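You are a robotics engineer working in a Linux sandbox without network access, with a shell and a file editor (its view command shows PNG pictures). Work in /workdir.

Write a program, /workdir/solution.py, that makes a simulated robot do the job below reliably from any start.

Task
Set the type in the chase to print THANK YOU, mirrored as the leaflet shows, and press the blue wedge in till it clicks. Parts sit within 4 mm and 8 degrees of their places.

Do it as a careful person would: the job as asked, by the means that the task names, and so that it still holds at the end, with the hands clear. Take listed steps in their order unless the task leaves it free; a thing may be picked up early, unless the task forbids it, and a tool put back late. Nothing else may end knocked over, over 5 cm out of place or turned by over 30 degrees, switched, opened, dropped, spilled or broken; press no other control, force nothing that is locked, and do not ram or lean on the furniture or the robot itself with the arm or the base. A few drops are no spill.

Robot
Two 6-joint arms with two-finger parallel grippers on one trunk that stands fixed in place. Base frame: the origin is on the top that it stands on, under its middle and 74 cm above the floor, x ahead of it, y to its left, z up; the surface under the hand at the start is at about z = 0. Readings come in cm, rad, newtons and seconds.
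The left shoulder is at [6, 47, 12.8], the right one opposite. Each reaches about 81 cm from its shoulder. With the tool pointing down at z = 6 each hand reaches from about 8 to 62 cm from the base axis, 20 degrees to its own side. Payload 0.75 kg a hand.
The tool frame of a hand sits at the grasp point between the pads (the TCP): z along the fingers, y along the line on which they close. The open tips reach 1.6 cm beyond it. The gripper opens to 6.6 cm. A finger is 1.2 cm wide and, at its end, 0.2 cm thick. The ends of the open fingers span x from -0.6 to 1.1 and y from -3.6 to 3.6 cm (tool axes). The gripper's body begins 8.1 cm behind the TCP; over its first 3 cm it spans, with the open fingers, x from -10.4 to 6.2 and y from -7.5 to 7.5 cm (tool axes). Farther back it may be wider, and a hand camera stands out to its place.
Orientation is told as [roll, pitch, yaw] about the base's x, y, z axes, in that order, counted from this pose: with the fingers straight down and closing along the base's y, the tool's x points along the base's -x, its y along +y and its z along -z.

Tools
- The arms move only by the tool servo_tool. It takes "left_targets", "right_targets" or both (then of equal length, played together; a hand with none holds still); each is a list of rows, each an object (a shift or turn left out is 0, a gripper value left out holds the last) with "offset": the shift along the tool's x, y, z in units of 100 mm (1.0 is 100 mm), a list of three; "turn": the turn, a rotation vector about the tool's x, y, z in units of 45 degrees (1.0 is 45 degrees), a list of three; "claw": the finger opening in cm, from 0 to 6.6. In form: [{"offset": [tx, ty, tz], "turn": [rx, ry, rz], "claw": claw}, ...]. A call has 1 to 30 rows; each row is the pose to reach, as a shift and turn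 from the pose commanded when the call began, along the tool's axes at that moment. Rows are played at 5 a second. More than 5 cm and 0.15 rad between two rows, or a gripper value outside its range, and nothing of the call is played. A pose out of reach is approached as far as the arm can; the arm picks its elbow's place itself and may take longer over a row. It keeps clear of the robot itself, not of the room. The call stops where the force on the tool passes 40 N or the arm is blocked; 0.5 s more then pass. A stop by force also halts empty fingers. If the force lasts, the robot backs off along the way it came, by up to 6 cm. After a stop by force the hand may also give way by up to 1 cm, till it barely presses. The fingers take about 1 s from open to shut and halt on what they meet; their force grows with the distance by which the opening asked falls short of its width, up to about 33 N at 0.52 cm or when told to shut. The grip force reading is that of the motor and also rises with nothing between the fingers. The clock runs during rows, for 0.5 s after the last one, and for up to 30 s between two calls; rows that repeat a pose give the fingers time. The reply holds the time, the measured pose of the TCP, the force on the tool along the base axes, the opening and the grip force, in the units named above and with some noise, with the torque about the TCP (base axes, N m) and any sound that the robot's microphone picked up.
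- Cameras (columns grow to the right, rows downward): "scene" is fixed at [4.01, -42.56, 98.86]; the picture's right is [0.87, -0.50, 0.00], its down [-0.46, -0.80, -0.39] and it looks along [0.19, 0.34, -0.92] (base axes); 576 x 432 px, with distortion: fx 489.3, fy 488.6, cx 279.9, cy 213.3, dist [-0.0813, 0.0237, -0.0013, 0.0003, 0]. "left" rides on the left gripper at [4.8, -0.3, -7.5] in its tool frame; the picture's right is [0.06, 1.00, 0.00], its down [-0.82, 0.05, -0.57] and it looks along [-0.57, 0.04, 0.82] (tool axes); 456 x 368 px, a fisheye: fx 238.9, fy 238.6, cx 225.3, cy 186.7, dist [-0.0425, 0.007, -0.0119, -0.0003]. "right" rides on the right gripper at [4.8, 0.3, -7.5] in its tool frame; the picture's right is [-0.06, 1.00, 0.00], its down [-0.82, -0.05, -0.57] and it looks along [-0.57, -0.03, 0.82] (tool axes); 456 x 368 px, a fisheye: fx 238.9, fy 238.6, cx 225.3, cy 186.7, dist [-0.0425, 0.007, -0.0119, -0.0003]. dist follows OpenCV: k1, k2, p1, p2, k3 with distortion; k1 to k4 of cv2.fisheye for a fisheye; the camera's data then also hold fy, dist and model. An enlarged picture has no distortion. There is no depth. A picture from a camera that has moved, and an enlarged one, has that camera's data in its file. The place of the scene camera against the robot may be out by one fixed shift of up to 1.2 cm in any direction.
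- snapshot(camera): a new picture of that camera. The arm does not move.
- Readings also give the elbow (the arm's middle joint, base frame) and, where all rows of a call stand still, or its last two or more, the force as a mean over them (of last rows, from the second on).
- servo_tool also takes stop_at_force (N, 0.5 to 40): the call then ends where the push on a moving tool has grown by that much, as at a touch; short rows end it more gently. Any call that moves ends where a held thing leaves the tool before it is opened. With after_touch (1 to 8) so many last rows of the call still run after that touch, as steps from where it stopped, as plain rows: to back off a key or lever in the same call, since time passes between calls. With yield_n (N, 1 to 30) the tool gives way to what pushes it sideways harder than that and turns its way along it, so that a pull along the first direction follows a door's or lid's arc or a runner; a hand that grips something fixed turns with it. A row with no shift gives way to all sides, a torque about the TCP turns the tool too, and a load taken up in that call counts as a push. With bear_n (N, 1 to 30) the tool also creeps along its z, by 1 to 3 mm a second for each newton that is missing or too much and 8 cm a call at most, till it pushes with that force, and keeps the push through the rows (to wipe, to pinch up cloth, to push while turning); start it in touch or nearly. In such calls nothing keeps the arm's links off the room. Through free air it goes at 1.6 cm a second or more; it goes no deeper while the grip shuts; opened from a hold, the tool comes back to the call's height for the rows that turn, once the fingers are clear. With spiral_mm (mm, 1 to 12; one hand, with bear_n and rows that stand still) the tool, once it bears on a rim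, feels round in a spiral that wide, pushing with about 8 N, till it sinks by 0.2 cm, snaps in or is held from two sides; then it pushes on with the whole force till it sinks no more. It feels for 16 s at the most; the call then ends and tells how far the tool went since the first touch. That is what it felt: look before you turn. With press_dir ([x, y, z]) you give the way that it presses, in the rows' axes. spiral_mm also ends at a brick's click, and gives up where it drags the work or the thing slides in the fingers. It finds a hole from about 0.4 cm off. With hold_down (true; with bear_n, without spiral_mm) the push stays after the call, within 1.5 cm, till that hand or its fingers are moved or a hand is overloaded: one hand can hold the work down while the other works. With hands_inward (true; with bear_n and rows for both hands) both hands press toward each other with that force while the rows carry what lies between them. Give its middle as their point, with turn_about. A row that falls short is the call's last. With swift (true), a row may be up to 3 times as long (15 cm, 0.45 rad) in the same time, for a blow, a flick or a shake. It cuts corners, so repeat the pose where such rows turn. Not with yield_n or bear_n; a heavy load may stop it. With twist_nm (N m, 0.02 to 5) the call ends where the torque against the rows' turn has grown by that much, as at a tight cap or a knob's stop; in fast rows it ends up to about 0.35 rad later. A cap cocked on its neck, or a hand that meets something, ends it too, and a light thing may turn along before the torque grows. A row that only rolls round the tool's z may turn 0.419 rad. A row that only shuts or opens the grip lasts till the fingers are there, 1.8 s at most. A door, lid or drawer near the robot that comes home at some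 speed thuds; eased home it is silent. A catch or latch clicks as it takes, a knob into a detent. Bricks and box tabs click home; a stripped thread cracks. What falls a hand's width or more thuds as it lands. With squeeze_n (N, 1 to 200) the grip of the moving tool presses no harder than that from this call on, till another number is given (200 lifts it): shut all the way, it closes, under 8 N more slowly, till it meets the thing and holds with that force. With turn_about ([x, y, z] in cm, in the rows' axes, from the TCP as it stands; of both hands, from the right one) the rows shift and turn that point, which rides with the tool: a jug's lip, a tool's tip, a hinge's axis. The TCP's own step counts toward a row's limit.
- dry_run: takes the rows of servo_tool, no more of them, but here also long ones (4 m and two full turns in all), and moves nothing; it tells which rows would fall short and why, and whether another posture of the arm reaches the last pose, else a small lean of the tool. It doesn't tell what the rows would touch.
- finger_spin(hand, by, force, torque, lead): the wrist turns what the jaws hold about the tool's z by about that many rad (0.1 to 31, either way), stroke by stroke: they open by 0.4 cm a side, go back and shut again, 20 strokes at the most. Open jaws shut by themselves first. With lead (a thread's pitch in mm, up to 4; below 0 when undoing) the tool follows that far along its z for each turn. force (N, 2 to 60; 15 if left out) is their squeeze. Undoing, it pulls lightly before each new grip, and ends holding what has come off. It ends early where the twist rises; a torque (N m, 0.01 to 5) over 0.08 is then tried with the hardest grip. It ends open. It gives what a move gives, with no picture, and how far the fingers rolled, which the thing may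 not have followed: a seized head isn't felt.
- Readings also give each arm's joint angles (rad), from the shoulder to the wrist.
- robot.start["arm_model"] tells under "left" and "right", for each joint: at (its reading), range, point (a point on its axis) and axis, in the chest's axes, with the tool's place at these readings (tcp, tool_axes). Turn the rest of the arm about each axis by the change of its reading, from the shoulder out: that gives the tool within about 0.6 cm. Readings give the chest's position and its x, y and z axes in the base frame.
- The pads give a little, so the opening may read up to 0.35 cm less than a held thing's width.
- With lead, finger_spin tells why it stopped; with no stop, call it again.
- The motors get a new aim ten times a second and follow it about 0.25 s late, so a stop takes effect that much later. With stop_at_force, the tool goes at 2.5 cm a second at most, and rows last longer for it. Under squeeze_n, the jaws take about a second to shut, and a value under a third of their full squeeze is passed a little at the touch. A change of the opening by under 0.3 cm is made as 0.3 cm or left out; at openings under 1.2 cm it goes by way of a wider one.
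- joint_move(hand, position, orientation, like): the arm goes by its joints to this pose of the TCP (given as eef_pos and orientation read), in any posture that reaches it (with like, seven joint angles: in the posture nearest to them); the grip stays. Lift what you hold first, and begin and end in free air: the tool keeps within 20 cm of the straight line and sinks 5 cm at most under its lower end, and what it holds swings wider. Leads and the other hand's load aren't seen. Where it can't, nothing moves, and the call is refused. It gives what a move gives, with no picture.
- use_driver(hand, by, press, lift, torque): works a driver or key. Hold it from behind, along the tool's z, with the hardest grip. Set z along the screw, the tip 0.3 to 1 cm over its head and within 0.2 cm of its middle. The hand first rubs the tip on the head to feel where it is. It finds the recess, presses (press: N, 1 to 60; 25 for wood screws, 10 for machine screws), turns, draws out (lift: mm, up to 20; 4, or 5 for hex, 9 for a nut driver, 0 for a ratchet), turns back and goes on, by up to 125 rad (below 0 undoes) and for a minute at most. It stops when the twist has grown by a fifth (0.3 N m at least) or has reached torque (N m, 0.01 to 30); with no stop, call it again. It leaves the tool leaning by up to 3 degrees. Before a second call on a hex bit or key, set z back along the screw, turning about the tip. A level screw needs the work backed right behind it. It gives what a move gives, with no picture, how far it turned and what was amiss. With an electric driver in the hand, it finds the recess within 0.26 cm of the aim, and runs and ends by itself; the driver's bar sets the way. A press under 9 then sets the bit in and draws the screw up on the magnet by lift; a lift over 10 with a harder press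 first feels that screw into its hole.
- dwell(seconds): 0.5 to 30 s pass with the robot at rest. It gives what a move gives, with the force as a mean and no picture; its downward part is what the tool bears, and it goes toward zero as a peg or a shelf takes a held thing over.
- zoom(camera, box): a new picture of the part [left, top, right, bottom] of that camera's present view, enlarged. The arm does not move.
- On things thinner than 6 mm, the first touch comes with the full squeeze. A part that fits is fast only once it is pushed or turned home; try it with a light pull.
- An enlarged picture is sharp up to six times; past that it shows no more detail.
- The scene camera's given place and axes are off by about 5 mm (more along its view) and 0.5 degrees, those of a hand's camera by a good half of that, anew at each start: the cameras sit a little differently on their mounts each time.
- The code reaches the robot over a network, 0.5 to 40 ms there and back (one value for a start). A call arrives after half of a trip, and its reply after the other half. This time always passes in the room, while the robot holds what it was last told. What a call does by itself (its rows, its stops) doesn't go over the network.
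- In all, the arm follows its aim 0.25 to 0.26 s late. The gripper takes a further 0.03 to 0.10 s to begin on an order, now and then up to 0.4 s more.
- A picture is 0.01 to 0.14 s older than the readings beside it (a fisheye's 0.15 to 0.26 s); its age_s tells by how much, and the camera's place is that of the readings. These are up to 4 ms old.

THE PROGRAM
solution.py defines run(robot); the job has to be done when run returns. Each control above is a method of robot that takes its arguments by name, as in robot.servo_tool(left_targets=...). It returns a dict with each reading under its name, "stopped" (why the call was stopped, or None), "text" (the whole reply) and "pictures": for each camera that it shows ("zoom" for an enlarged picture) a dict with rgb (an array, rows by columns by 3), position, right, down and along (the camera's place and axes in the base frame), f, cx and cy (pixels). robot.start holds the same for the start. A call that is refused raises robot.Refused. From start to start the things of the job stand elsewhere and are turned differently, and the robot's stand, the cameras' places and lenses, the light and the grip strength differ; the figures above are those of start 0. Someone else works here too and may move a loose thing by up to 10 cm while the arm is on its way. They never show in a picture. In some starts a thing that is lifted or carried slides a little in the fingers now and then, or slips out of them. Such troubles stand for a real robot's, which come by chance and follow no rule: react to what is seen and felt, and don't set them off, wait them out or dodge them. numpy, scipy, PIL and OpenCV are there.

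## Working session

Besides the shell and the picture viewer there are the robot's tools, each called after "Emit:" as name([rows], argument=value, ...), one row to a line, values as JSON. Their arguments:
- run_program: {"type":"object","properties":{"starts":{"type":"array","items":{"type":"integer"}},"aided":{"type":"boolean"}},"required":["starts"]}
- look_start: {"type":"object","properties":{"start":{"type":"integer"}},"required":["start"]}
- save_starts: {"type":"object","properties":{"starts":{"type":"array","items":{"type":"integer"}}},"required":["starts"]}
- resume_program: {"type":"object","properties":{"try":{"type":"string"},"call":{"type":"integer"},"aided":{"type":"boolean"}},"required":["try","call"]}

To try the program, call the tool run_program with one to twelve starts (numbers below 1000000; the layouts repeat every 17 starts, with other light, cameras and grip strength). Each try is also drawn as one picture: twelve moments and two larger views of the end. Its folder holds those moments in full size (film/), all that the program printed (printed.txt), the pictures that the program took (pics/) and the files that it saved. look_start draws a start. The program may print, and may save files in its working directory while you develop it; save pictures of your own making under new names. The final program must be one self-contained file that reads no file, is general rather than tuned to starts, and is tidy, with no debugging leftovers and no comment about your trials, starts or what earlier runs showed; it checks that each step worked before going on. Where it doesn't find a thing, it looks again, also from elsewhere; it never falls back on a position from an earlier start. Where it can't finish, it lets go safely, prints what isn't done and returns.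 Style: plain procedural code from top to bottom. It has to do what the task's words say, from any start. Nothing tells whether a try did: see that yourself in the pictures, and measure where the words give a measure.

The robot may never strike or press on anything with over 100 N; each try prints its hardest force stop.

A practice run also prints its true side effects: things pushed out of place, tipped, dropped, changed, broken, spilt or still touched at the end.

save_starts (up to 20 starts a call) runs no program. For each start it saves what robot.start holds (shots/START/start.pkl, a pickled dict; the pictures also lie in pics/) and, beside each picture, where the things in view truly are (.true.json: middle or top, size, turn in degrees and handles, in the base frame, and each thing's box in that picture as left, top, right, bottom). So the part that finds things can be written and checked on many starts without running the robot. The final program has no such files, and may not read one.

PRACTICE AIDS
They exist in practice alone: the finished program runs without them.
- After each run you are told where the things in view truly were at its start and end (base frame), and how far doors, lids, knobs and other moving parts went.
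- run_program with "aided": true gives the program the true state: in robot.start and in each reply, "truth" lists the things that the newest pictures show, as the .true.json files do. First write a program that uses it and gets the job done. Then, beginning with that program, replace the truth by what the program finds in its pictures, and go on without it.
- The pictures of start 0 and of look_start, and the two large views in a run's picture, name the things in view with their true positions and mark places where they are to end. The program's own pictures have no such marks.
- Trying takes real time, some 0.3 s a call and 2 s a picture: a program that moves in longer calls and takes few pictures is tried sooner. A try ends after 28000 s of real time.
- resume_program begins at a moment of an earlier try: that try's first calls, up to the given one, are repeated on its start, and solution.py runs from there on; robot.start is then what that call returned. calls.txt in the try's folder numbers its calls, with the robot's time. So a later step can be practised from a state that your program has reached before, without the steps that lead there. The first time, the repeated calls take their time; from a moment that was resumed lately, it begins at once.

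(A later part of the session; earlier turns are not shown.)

View /workdir/tmp/a.png

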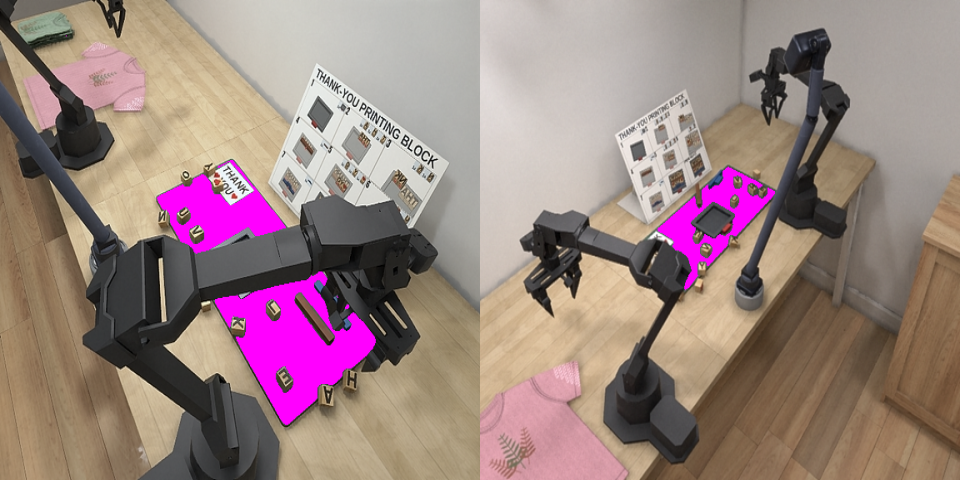

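```bash
cd /workdir; ls; ls src exp runs; cat build.sh; wc -l src/*
```

```text
build.sh
exp
pics
runs
shots
solution.py
src
start0
tmp
exp:
base.py
grid.py
kin.py
mont.py
off.py
t_motion.py
t_survey.py

runs:
002_start1
003_start0
004_start4
005_start0
006_start0
007_start3
007_start6
008_start13
009_start2
010_start0
010_start4
011_start18
011_start20
011_start22
011_start24
011_start25
011_start26
011_start29
011_start30
011_start31
011_start33

src:
a2_parts.py
a_geom.py
b_motion.py
c_pictures.py
d_ways.py
dbg.py
e1_match.py
f_survey.py
#!/bin/bash
# usage: build.sh main.py   (debug build)
cd /workdir
cat src/a_geom.py src/a2_parts.py src/b_motion.py src/c_pictures.py src/d_ways.py $(ls src/e*.py src/f*.py src/g*.py src/h*.py 2>/dev/null) src/dbg.py > tmp/lib.py
cat tmp/lib.py "$@" > solution.py
python3 -m pyflakes solution.py 2>/dev/null | head; python3 -c "import ast;ast.parse(open('/workdir/solution.py').read())"
   64 src/a2_parts.py
   80 src/a_geom.py
  253 src/b_motion.py
  134 src/c_pictures.py
  104 src/d_ways.py
   31 src/dbg.py
  192 src/e1_match.py
   73 src/f_survey.py
  931 total
```

```bash
cd /workdir; cat src/a_geom.py src/a2_parts.py src/b_motion.py
```

```text
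"""Set THANK YOU in the chase, mirrored as the leaflet shows, and lock it with the wedge.

Lengths are in cm, angles in rad, poses are 4 x 4 matrices. The world frame has the table
at z = 0 and its x and y along the lines of the mat, whose grid also calibrates the arms.
"""
from itertools import product
from types import SimpleNamespace

import cv2
import numpy as np
from numpy.linalg import inv, norm
from scipy.optimize import minimize
from scipy.spatial.transform import Rotation

X, Y, Z = np.eye(3)
DOWN = np.diag([-1.0, 1.0, -1.0])      # tool axes with the fingers straight down


class Trouble(Exception):
    """A step did not work out."""


# ---------------------------------------------------------------- geometry

def rot(vector):
    return cv2.Rodrigues(np.asarray(vector, float))[0]


def rotvec(matrix):
    return Rotation.from_matrix(matrix).as_rotvec()


def pose(rotation=np.eye(3), position=(0, 0, 0)):
    result = np.eye(4)
    result[:3, :3], result[:3, 3] = rotation, position
    return result


def shift(x=0.0, y=0.0, z=0.0):
    return pose(position=(x, y, z))


def turn(vector, about=(0, 0, 0)):
    rotation = rot(vector)
    return pose(rotation, about - rotation @ about)


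def apply(frame, points):
    return np.asarray(points, float) @ frame[:3, :3].T + frame[:3, 3]


def nudge(frame, change):
    """Turn a pose about its origin and shift it, both along the outer axes."""
    return pose(rot(change[:3]) @ frame[:3, :3], frame[:3, 3] + change[3:6])


def difference(goal, frame):
    """The change that nudges frame into goal."""
    return np.r_[rotvec(goal[:3, :3] @ frame[:3, :3].T), goal[:3, 3] - frame[:3, 3]]


def heading(frame):
    return np.arctan2(frame[1, 0] - frame[0, 1], frame[0, 0] + frame[1, 1])


def lean(frame):
    return np.arccos(np.clip(frame[2, 2], -1, 1))


def wrap(value, period=2 * np.pi):
    return (value + period / 2) % period - period / 2


def box(centre, size):
    return np.array(centre, float), np.array(size, float) / 2


def corners(solid):
    return solid[0] + solid[1] * np.array(list(product((-1, 1), repeat=3)))



# ---------------------------------------------------------------- the things

# A part's frame lies in the middle of its foot: x along the row, y toward the letter's top.
MAT_SIZE, MAT_TOP, GRID = np.array([28.0, 64.0]), 0.8, 2.0
WIDTH = {"T": 2.2, "H": 2.3, "A": 2.5, "N": 2.4, "K": 2.4, "Y": 2.5, "O": 2.2, "U": 2.2, "heart": 2.45,
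         "L": 2.0, "E": 2.0, "V": 2.6, "blank": 2.35}
LENGTH, SHOULDER, FACE = 3.0, 2.12, 2.3    # a block's length, and the height of its wood and its letter
POCKET = np.array([12.0, 9.4])
FLOOR, WALL = 0.3, 1.2                     # the chase's floor over the mat, and its walls over the floor
RIM = np.array([14.8, 12.2])

SOLIDS = {kind: [box((0, 0, SHOULDER / 2), (width, LENGTH, SHOULDER))] for kind, width in WIDTH.items()}
SOLIDS["bar"] = [box((0, 0, 0.8), (11.8, 1.6, 1.6))]
SOLIDS["wedge"] = SOLIDS["bar"] + [box((0, 0, 2.4), (4.4, 1.0, 1.6))]
SOLIDS["chase"] = [box((0, 0, -FLOOR / 2), (*RIM, FLOOR)), box((0, -6.8, 0.45), (4.2, 1.4, 1.5))] + [
    box(np.r_[side * (RIM + POCKET) / 4, WALL / 2], np.r_[np.where(side, (RIM - POCKET) / 2, RIM), WALL])
    for side in np.array([(1, 0), (-1, 0), (0, 1), (0, -1)])]
SOLIDS["mat"] = [box((0, 0, MAT_TOP / 2), (*MAT_SIZE, MAT_TOP))]
SOLIDS["leaflet"] = [box((0, 5, 15), (42, 10, 30))]
SOLIDS["trunk"] = [box((0, 0, 50), (9, 9, 100))]
SOLIDS["stand"] = [box((0, 0, 1), (18, 18, 2)), box((0, 0, 8), (12, 12, 16))]


def make_thing(kind, place, score=0.0):
    return SimpleNamespace(kind=kind, pose=place, score=score, seated=False)


def middle(thing):
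    return apply(thing.pose, SOLIDS[thing.kind][0][0])


def solids_of(things):
    """The boxes of these things, as inverse poses and half sizes."""
    pairs = [(inv(thing.pose @ shift(*centre)), half) for thing in things for centre, half in SOLIDS[thing.kind]]
    return np.reshape([pair[0] for pair in pairs], (-1, 4, 4)), np.reshape([pair[1] for pair in pairs], (-1, 3))


def gaps(points, solids):
    """Each point's distance from the nearest box, below zero inside."""
    frames, halves = solids
    beyond = np.abs(points @ frames[:, :3, :3].transpose(0, 2, 1) + frames[:, None, :3, 3]) - halves[:, None]
    return (norm(np.maximum(beyond, 0), axis=2) + np.minimum(beyond.max(axis=2), 0)).min(axis=0)


def skin(solid, pitch):
    """Points all over a box."""
    centre, half = solid
    points = np.array(list(product(*[np.linspace(-1, 1, int(2 * size / pitch) + 2) for size in half])))
    return centre + half * points[np.abs(points).max(axis=1) == 1]


TIP = 1.6                                  # how far the fingertips reach beyond the tool's point
OPEN = 6.6
FINGER = np.array([(0.25 + x * (0.6 + 0.25 * up), y * (0.15 + 0.25 * up), TIP - up)
                   for up in (0, 0.3, 0.6, 1, 1.5, 2, 3, 4, 5, 7) for x in (-1, -0.5, 0, 0.5, 1) for y in (0, 1)])
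HAND = np.vstack([skin(solid, 1.5) for solid in (
    box((0, 0, -9), (4.6, 15, 6)), box((4.5, 0, -9), (3.4, 3, 4.6)),
    box((-7, 0, -12.4), (6.8, 4.4, 4.2)), box((0, 0, -18), (7, 7, 12)))])


def fingers(opening):
    return [(FINGER + Y * opening / 2) * (1, side, 1) for side in (-1, 1)]

# ---------------------------------------------------------------- the arms

JOINTS = [0, 1, 3, 4, 5, 6]            # the third entry of the readings is no joint
# How far a joint's aim has to lead it when it turns up and when it turns down.
LEAD = np.array([[3, 0, 1, 3, 3, 4], [-3, -30, -16, -2, -3, -5]]) * 1e-3
SHOULDER_LEAD = np.array([7, 21]) * 1e-3    # its change with the shoulder's load


def make_arm(start, name):
    model = start["arm_model"][name]
    chest = pose(Rotation.from_matrix(np.array(start["chest axes"]).T).as_matrix(), start["chest position"])
    axes = np.array(model["axis"])[JOINTS] @ chest[:3, :3].T
    tool = pose(Rotation.from_matrix(np.array(model["tool_axes"]).T).as_matrix(), model["tcp"])
    arm = SimpleNamespace(
        name=name, zero=np.array(model["at"])[JOINTS], limits=np.array(model["range"])[JOINTS],
        points=apply(chest, np.array(model["point"])[JOINTS]), axes=axes / norm(axes, axis=1)[:, None],
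        tool=chest @ tool, errors=np.zeros(17), fixes=[], lead=LEAD.copy(),
        aim=None, held=None, parked=False, calibrated=False, cast=np.zeros(2))
    read_arm(arm, start)
    arm.mount = inv(arm.reading) @ camera_pose(start["pictures"][name])
    return arm


def read_arm(arm, reply):
    rotation = Rotation.from_euler("xyz", reply[arm.name + "_orientation"]).as_matrix() @ DOWN
    arm.reading = pose(rotation, reply[arm.name + "_eef_pos"])
    angles = np.array(reply[arm.name + "_joint angles"])[JOINTS]
    exact = solve_joints(arm, arm.reading, angles)
    arm.q = angles if exact is None else exact
    arm.opening = reply[arm.name + "_gripper_width"]
    arm.force = np.array(reply[arm.name + "_ft_force"])


def chain(arm, q):
    """The tool's pose as the motors reckon it, and its Jacobian (turn, then shift)."""
    rotation, origin = np.eye(3), np.zeros(3)
    points, axes = np.empty((6, 3)), np.empty((6, 3))
    for i in range(6):
        points[i], axes[i] = rotation @ arm.points[i] + origin, rotation @ arm.axes[i]
        rotation = rotation @ rot(arm.axes[i] * (q[i] - arm.zero[i]))
        origin = points[i] - rotation @ arm.points[i]
    tool = pose(rotation, origin) @ arm.tool
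    return tool, np.vstack([axes.T, np.cross(axes, tool[:3, 3] - points).T])


def solve_joints(arm, goal, q):
    for _ in range(25):
        tool, jacobian = chain(arm, q)
        step = np.linalg.lstsq(jacobian, difference(goal, tool), rcond=1e-6)[0]
        size = np.abs(step).max()
        q = q + step * min(1, 0.4 / max(size, 1e-9))
        if size < 1e-4:
            return q
    return None


def loads(arm, q):
    """The lever of the hand's weight on each joint, in forearm lengths."""
    tool, jacobian = chain(arm, q)
    return (jacobian[5] + np.cross(jacobian[:3].T, -10 * tool[:3, 2])[:, 2]) / 30


def joint_errors(arm, q, errors):
    return errors[:6] + np.r_[0, errors[6:8], 0, errors[8], 0] * loads(arm, q)


def tool_pose(arm, q=None, errors=None):
    """The true pose of the tool, with the joints' zero errors and sag and the arm's place allowed for."""
    q = arm.q if q is None else q
    errors = arm.errors if errors is None else errors
    return shift(*errors[15:]) @ chain(arm, q + joint_errors(arm, q, errors))[0]


def lens(arm, errors=None):
    """The true pose of the hand's camera on the tool."""
    errors = arm.errors if errors is None else errors
    return pose(rot(errors[9:12]), errors[12:15]) @ arm.mount


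def posture(arm, goal, near=None):
    """Joint readings at which the tool truly has this pose, or None if it is out of reach."""
    errors = arm.errors
    goal = shift(*-errors[15:]) @ goal
    wrist = apply(goal, inv(arm.tool)[:3] @ np.r_[arm.points[4], 1]) - arm.points[1]
    if norm(wrist) > norm(np.diff(arm.points[[1, 2, 4]], axis=0), axis=1).sum() - 1.5:
        return None
    q = near
    if near is None:
        known = arm.points[4] - arm.points[1]
        swing = wrap(np.arctan2(wrist[1], wrist[0]) - np.arctan2(known[1], known[0])) * np.sign(arm.axes[0, 2])
        q = np.array([arm.zero[0] + swing, 0.2, 1.6, 0, 1.3, 0])
        q[5] = heading(inv(chain(arm, q)[0]) @ goal) * np.sign(arm.axes[5] @ arm.tool[:3, 2])
    q = solve_joints(arm, goal, q)
    if q is None:
        return None
    if near is None:
        q[5] = wrap(q[5])
    q = q - joint_errors(arm, q, errors)
    inside = (q > arm.limits[:, 0] + 0.06).all() and (q < arm.limits[:, 1] - 0.06).all()
    return q if inside and q[4] > 0.3 and abs(q[3]) < 1.7 else None


def calibrate(arm, whole=False):
    """Fit the arm's errors to its camera's fixes on the grid, which repeats across the mat."""
    spread = np.r_[[0.04] * 6, [0.01] * 3, [0.005] * 3, [0.25] * 3, 50, 50]
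    fixes = arm.fixes[-50:]

    def misses(errors):
        return np.array([difference(seen, tool_pose(arm, q, errors) @ lens(arm, errors)) for q, seen in fixes])

    for stage in ("level", "place") if whole else ("place",):
        noise = np.array([0.003] * 3 + ([1e3] * 2 if stage == "level" else [0.06] * 2) + [0.06])
        if stage == "place" and whole:
            phase = np.exp(2j * np.pi * misses(arm.errors)[:, 3:5] / GRID).sum(axis=0)
            arm.errors[15:] += np.angle(phase) * GRID / (2 * np.pi)
        for soft in (8, 4, 2, 2) if whole else (2,):
            miss = misses(arm.errors)
            slopes = np.stack([(miss - misses(arm.errors + 1e-5 * unit)) / 1e-5 / noise for unit in np.eye(17)], axis=2)
            miss[:, 3:5] = wrap(miss[:, 3:5], GRID)
            miss /= noise
            weight = 1 / (1 + (miss ** 2).mean(axis=1) / soft ** 2)
            normal = np.einsum("n,nij,nik->jk", weight, slopes, slopes) + np.diag(spread ** -2.0)
            pull = np.einsum("n,nij,ni->j", weight, slopes, miss) - arm.errors / spread ** 2
            arm.errors = arm.errors + np.linalg.solve(normal, pull)


def take_reply(job, reply):
    for arm in job.arms:
        read_arm(arm, reply)
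    job.heard += reply["text"].lower().count("click")
    dbg_reply(job, reply)  # dbg
    return reply


def anchor(job, arm):
    """Tell the arm to be where it is, so that its commanded pose is known."""
    angles = Rotation.from_matrix(arm.reading[:3, :3] @ DOWN).as_euler("xyz")
    aim = arm.q.copy()
    take_reply(job, job.robot.joint_move(hand=arm.name, position=arm.reading[:3, 3].tolist(),
                                         orientation=angles.tolist()))
    arm.aim = aim


def rows_for(arm, aims):
    back = inv(chain(arm, arm.aim)[0])
    rows, last = [], np.zeros(3)
    for q in aims:
        step = back @ chain(arm, q)[0]
        short = rotvec(step[:3, :3])
        last = min(short, short * (1 - 2 * np.pi / max(norm(short), 1e-9)), key=lambda vector: norm(vector - last))
        rows.append({"offset": (step[:3, 3] / 10).tolist(), "turn": (last / (np.pi / 4)).tolist()})
    return rows


def play(job, arm, aims, claw=None, **options):
    """Send joint aims as servo rows. Returns False if the arm was stopped on the way."""
    fine = []
    for before, after in zip([arm.aim] + aims, aims):
        change = np.abs(chain(arm, before)[1] @ (after - before))
        count = int(max(norm(change[:3]) / 0.135, norm(change[3:]) / 4.3)) + 1
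        fine += list(np.linspace(before, after, count + 1)[1:])
    for first in range(0, len(fine), 22):
        part = fine[first:first + 22]
        rows = rows_for(arm, part)
        if claw is not None:
            rows = [dict(row, claw=float(claw)) for row in rows]
        reply = take_reply(job, job.robot.servo_tool(**{arm.name + "_targets": rows}, **options))
        arm.aim = part[-1]
        if reply["stopped"]:
            arm.aim = arm.q.copy()
            return False
        if "out of reach" in reply["text"]:
            anchor(job, arm)
            return False
    return True


def lead_of(arm, q):
    lead = arm.lead.copy()
    lead[:, 1] += SHOULDER_LEAD * (loads(arm, q)[1] + 1)
    return lead


def follow(job, arm, path, hold=0, learn=True, **options):
    """Run through these postures, each joint's aim leading it by as much as its friction asks."""
    aims, here, ahead = [], arm.q, arm.aim - arm.q
    way = np.zeros(6)
    still = np.abs(path - here).max(axis=0) < 1.2e-3
    for q in np.where(still, here, path):
        moving = np.abs(q - here) > 2e-4
        way = np.where(moving, np.sign(q - here), way)
        lead = lead_of(arm, q)
        ahead = np.where(way > 0, lead[0], np.where(way < 0, lead[1], ahead))
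        if not aims:
            aims.append(here + ahead)
        aims.append(q + ahead)
        here = q
    done = play(job, arm, aims + [aims[-1]] * hold, **options)
    if done and learn:
        behind = np.clip(here - arm.q, -0.005, 0.005)
        arm.lead += 0.6 * behind * np.array([way > 0, way < 0])
        arm.lead = np.clip(arm.lead, LEAD - 0.015, LEAD + 0.015)
    return done


def line(arm, goal, step=1.0):
    """Postures along the straight way from the tool's pose to goal, slowing down at the end."""
    start = tool_pose(arm)
    change = difference(goal, start)
    count = int(np.ceil(max(norm(change[3:]) / step, norm(change[:3]) / 0.08, 1e-6)))
    shares = np.arange(1, count + 1) / count
    if norm(change[3:]) > 0.6:
        shares = np.r_[shares[:-1], 1 - 0.3 / count, 1]
    path, q = [], arm.q
    for share in shares:
        q = posture(arm, nudge(start, change * share), q)
        if q is None:
            raise Trouble("the %s arm does not reach" % arm.name)
        path.append(q)
    return path


def glide(job, arm, goal, step=1.0, **options):
    return follow(job, arm, line(arm, goal, step), **options)


def miss_of(arm, goal):
    """How far the fingertips' neighbourhood is from where goal would have it."""
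    change = difference(goal, tool_pose(arm))
    return norm(change[3:]) + 3 * norm(change[:3])


def settle(job, arm, goal, within=0.06, tries=4, **options):
    """Go to a pose in free air and correct until the readings agree with it."""
    for _ in range(tries):
        if not glide(job, arm, goal, hold=1, **options):
            raise Trouble("the %s arm was stopped" % arm.name)
        if miss_of(arm, goal) < within:
            break


def set_claw(job, arm, claw, rows=3, **options):
    return play(job, arm, [arm.aim] * rows, claw=claw, **options)


def sweep(start, goal, slow=1.0):
    """Postures from start to goal by the joints, easing in and out."""
    size = np.abs((goal - start) * [1.6, 1.4, 1.2, 1, 1, 1]).max() * slow
    count = int(np.ceil(size / 0.13)) + 3
    speed = np.minimum(1, np.minimum(np.arange(1, count + 1), np.arange(count, 0, -1)) ** 1.5 / 4)
    return [start + (goal - start) * share for share in np.cumsum(speed) / speed.sum()]
```

```bash
cd /workdir; cat src/c_pictures.py src/d_ways.py
```

```text
# ---------------------------------------------------------------- pictures

WIDE = [95, 0, 355, 200]                   # the part of a hand camera's view ahead of the fingers
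MAT_TINT = np.array([-0.43, -0.15])        # tints are log(red / green) and log(blue / green)


def camera_pose(raw):
    axes = np.c_[raw["right"], raw["down"], raw["along"]]
    return pose(Rotation.from_matrix(axes).as_matrix(), raw["position"])


def make_picture(raw, place):
    shades = np.log(cv2.GaussianBlur(raw["rgb"].astype("f4"), (0, 0), 0.8) + 10)
    valid = np.zeros(shades.shape[:2], "u1")
    valid[2:-2, 2:-2] = 1
    return SimpleNamespace(pose=place, f=raw["f"], centre=np.array([raw["cx"], raw["cy"]]), shades=shades, valid=valid)


def tint(shades):
    return shades[..., ::2] - shades[..., 1:2]


def is_green(shades):
    colour = tint(shades)
    return (colour[..., 0] < -0.18) & (colour[..., 1] < 0.05)


def project(pic, points):
    local = (points - pic.pose[:3, 3]) @ pic.pose[:3, :3]
    return local[..., :2] / np.maximum(local[..., 2:], 1e-3) * pic.f + pic.centre


def rays(pic, pixels):
    flat = (pixels - pic.centre) / pic.f
    return np.concatenate([flat, np.ones_like(flat[..., :1])], axis=-1)


def sample(image, pixels):
    flat = np.ascontiguousarray(pixels, "f4").reshape(-1, 2)
    rows = np.zeros((len(flat) // 500 + 1, 500, 2), "f4")
    rows.reshape(-1, 2)[:len(flat)] = flat
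    values = cv2.remap(image, rows, None, cv2.INTER_LINEAR).reshape((-1,) + image.shape[2:])
    return values[:len(flat)].reshape(pixels.shape[:-1] + image.shape[2:])


def lattice(centre, half, pitch, level):
    """Level points round a centre, x down the rows and y along them."""
    xs, ys = [np.arange(-int(size / pitch), int(size / pitch) + 1) * pitch for size in half]
    return np.stack(np.broadcast_arrays(centre[0] + xs[:, None], centre[1] + ys, level), axis=-1)


def from_above(pic, points):
    pixels = project(pic, points)
    return sample(pic.shades, pixels), sample(pic.valid, pixels) > 0


def grid_marks(pic):
    """Pixels on the mat's lines, and the lines' directions there."""
    green = is_green(cv2.GaussianBlur(pic.shades, (0, 0), 1.3)).astype("u1")
    green = cv2.erode(cv2.morphologyEx(green, cv2.MORPH_CLOSE, np.ones((3, 3))) * pic.valid, np.ones((9, 9)))
    gy, gx = np.gradient(cv2.GaussianBlur(pic.shades.mean(axis=2), (0, 0), 1.1))
    (gxy, gxx), gyy = np.gradient(gx), np.gradient(gy, axis=0)
    ridge = np.hypot((gxx - gyy) / 2, gxy) - (gxx + gyy) / 2
    angle = np.arctan2(-2 * gxy, gyy - gxx) / 2
    across = np.dstack([np.cos(angle), np.sin(angle)])
    step = (gx * across[..., 0] + gy * across[..., 1]) / np.maximum(ridge, 1e-9)
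    rows, columns = np.nonzero((green > 0) & (np.abs(step) < 0.55) & (ridge > 0))
    best = np.argsort(-ridge[rows, columns])[:int(0.035 * green.sum())]
    rows, columns = rows[best], columns[best]
    across = across[rows, columns]
    return np.c_[columns, rows] + step[rows, columns, None] * across, across[:, ::-1] * (-1, 1)


def fix_on_grid(pic, origin, rough):
    """The camera's pose from the mat's grid, or None. A rough pose is searched round first."""
    def hits(place, sights):
        along = sights @ place[:3, :3].T
        return place[:2, 3] - origin + along[:, :2] * (MAT_TOP - place[2, 3]) / along[:, 2:]

    pixels, directions = grid_marks(pic)
    place, height = pic.pose, pic.pose[2, 3] - MAT_TOP
    sights = rays(pic, pixels)
    run = np.abs(hits(place, rays(pic, pixels + directions)) - hits(place, sights))
    down = -sights @ place[2, :3] / norm(sights, axis=1)
    keep = (down > 0.55) & (run.min(axis=1) < 0.45 * run.max(axis=1))
    sights, down, axis = sights[keep], down[keep], run[keep].argmin(axis=1)
    if min(axis.sum(), len(axis) - axis.sum()) < 120:
        return None
    if rough:
        some = slice(0, None, len(axis) // 500 + 1)
        turns = np.array(list(product(np.arange(-0.12, 0.121, 0.02), repeat=3)))
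        along = (sights[some] @ (Rotation.from_rotvec(turns).as_matrix() @ place[:3, :3]).transpose(0, 2, 1))
        phase = (-np.where(axis[some], along[..., 1], along[..., 0]) / along[..., 2] * 2 * np.pi / GRID).astype("f4")
        lifts = np.arange(-2.1, 2.11, 0.3, dtype="f4")
        groups = np.eye(2, dtype="f4")[axis[some]]
        waves = np.array([np.cos(phase * up) @ groups + 1j * (np.sin(phase * up) @ groups)
                          for up in lifts + np.float32(height)])
        i, k = np.unravel_index(np.abs(waves).sum(axis=2).argmax(), waves.shape[:2])
        slide = wrap(origin - place[:2, 3] - np.angle(waves[i, k]) * GRID / (2 * np.pi), GRID)
        place = nudge(place, np.r_[turns[k], slide, lifts[i]])
    index = np.arange(len(axis)), axis
    for tolerance in (0.5, 0.35, 0.2, 0.15, 0.1, 0.08, 0.06, 0.06):
        now = hits(place, sights)[index]
        slopes = np.stack([(hits(nudge(place, 1e-5 * unit), sights)[index] - now) / 1e-5 for unit in np.eye(6)], axis=1)
        miss = wrap(now, GRID)
        weight = np.clip(1 - (miss * down / tolerance) ** 2, 0, 1) ** 2 * down ** 2
        normal = slopes.T @ (slopes * weight[:, None]) + 1e-6 * np.eye(6)
        place = nudge(place, -np.linalg.solve(normal, slopes.T @ (weight * miss)))
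    doubt = 0.02 * np.sqrt(np.diag(inv(normal))[:3].sum())
    pic.grid = (np.mean(np.abs(miss) < 0.06), doubt, len(miss))  # dbg
    return place if np.mean(np.abs(miss) < 0.06) > 0.6 and doubt < 0.002 else None


def take_picture(job, arm, window=WIDE):
    """A picture from an arm's camera, placed by the arm and, where it shows enough, by the grid."""
    raw = job.robot.zoom(camera=arm.name, box=window)["pictures"]["zoom"]
    q = solve_joints(arm, camera_pose(raw) @ inv(arm.mount), arm.q)
    pic = make_picture(raw, tool_pose(arm, q) @ lens(arm))
    pic.shades[..., ::2] -= arm.cast.astype("f4")
    pic.q = q
    for finger in fingers(arm.opening - 0.2) + fingers(arm.opening + 0.3):
        outline = project(pic, apply(pic.pose @ inv(lens(arm)), finger[finger[:, 2] > -4] + 0.1 * Z))
        cv2.fillConvexPoly(pic.valid, cv2.convexHull(np.clip(outline, -5e3, 5e3).astype("i4")), 0)
    seen = fix_on_grid(pic, job.mat.pose[:2, 3], rough=not arm.calibrated)
    pic.seen = seen  # dbg
    dbg_pic(job, arm, pic, raw)  # dbg
    if seen is not None:
        arm.fixes.append((q, seen))
        if arm.calibrated:
            calibrate(arm)
            pic.pose = tool_pose(arm, q) @ lens(arm)
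    return pic


# ---------------------------------------------------------------- ways through the room

def obstacles(job, *ignored):
    return solids_of([thing for thing in job.fixtures + job.things if all(thing is not other for other in ignored)])


def room(points, tool, solids):
    """The least distance of these points of the tool from the boxes and the table."""
    points = apply(tool, points)
    return min(gaps(points, solids).min(), points[:, 2].min())


def free_room(arm, tool, solids):
    ends = fingers(arm.opening)
    if arm.held:
        ends += [apply(arm.grip, skin(solid, 1.5)) for solid in SOLIDS[arm.held.kind]]
    return room(np.vstack(ends + [HAND]), tool, solids)


def plan_way(job, arm, goal):
    """Postures that lead to the posture goal clear of everything, or None."""
    solids = obstacles(job, arm.held)
    ends = tool_pose(arm), tool_pose(arm, goal)
    margin = min([1.2] + [free_room(arm, end, solids) - 0.1 for end in ends])
    for rise, draw in ((0, 0), (3, 0), (6, 0.3), (10, 0.8)):
        stops = [arm.q, arm.q, goal, goal]
        for i, end in enumerate(ends if rise else ()):
            inward = draw * (job.mat.pose[0, 3] - end[0, 3])
            stops[i + 1] = posture(arm, shift(inward, 0, rise) @ end, stops[i + 1])
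        if all(stop is not None for stop in stops):
            path = [q for a, b in zip(stops, stops[1:]) if a is not b for q in sweep(a, b, 1.4 if arm.held else 1)]
            if all(free_room(arm, tool_pose(arm, q), solids) > margin for q in path):
                return path
    return None


def allowed(job, arm, path):
    """Whether the robot itself lets the arm run through these postures."""
    rows = rows_for(arm, path[::-1][::len(path) // 28 + 1][::-1])
    text = job.robot.dry_run(**{arm.name + "_targets": rows})["text"]
    if "fall short" in text: say(job, "dry run", text[text.find("("):][:100])  # dbg
    return "fall short" not in text


def park(job, arm):
    if not arm.parked:
        aside = arm.points[1] * (1, 1, 0) + (20, 7 * np.sign(arm.points[1, 1]), 24)
        path = plan_way(job, arm, posture(arm, pose(DOWN, aside)))
        if path is None or not follow(job, arm, path):
            raise Trouble("the %s arm cannot get out of the way" % arm.name)
        arm.parked = True


def travel(job, arm, goal, beyond=()):
    """Go to a posture, the other arm standing aside. False if it, or those beyond it, cannot be had."""
    for other in job.arms:
        if other is not arm:
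            park(job, other)
    path = plan_way(job, arm, goal)
    if path is None or not allowed(job, arm, path + list(beyond)):
        return False
    arm.parked = False
    if not follow(job, arm, path, hold=1):
        raise Trouble("the %s arm was stopped on its way" % arm.name)
    return True


def effort(arm, q):
    return np.abs((q - arm.q) * [1.6, 1.4, 1.2, 1, 1, 0.6]).max() + 2 * arm.parked


def window_on(arm, point, radius):
    """The part of the fisheye picture that shows a ball round a point."""
    local = apply(inv(tool_pose(arm) @ lens(arm)), point)
    off_axis = np.arctan2(norm(local[:2]), local[2])
    half = min(110, 240 * radius / norm(local))
    centre = np.clip((226, 186) + 236 * off_axis * local[:2] / norm(local[:2]), half, (456 - half, 368 - half))
    return np.round(np.r_[centre - half, centre + half]).astype(int).tolist()


def look(job, target, distance, slant=(0, 0), radius=None, arms=None, spin=None):
    """Aim a hand camera down at a point, its sight slanted so much along x and y, and take a picture."""
    solids = obstacles(job)
    for stretch in (0, 0.25, 0.5, 0.8):
        options = []
        for arm, yaw, ahead in product(arms or job.arms, np.arange(12) * np.pi / 6, (0.03, 0.3) if radius else (0.03,)):
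            outward = target[:2] - arm.points[1, :2]
            sight = np.r_[slant + stretch * outward / norm(outward) * np.sign(norm(outward) - 30), -1]
            sight /= norm(sight)
            rotation = rot(Z * yaw) @ DOWN
            own = rotation @ (-np.sin(ahead), 0, np.cos(ahead))
            rotation = rot(np.cross(own, sight) / np.sinc(np.arccos(min(1, own @ sight)) / np.pi)) @ rotation
            tool = pose(rotation, target - distance * sight - rotation @ arm.mount[:3, 3])
            q = posture(arm, tool)
            if q is not None and free_room(arm, tool, solids) > (1.5 if arm.calibrated else 3):
                wish = 0 if spin is None else 3 * abs(wrap(yaw - spin))
                options.append((effort(arm, q) + wish + 2 * np.arccos(min(1, -rotation[2, 2])), arm, q))
        for _, arm, q in sorted(options, key=lambda option: option[0])[:4]:
            if travel(job, arm, q):
                return take_picture(job, arm, window_on(arm, target, radius) if radius else WIDE)
    say(job, "no view of", target, slant)  # dbg
    return None
```

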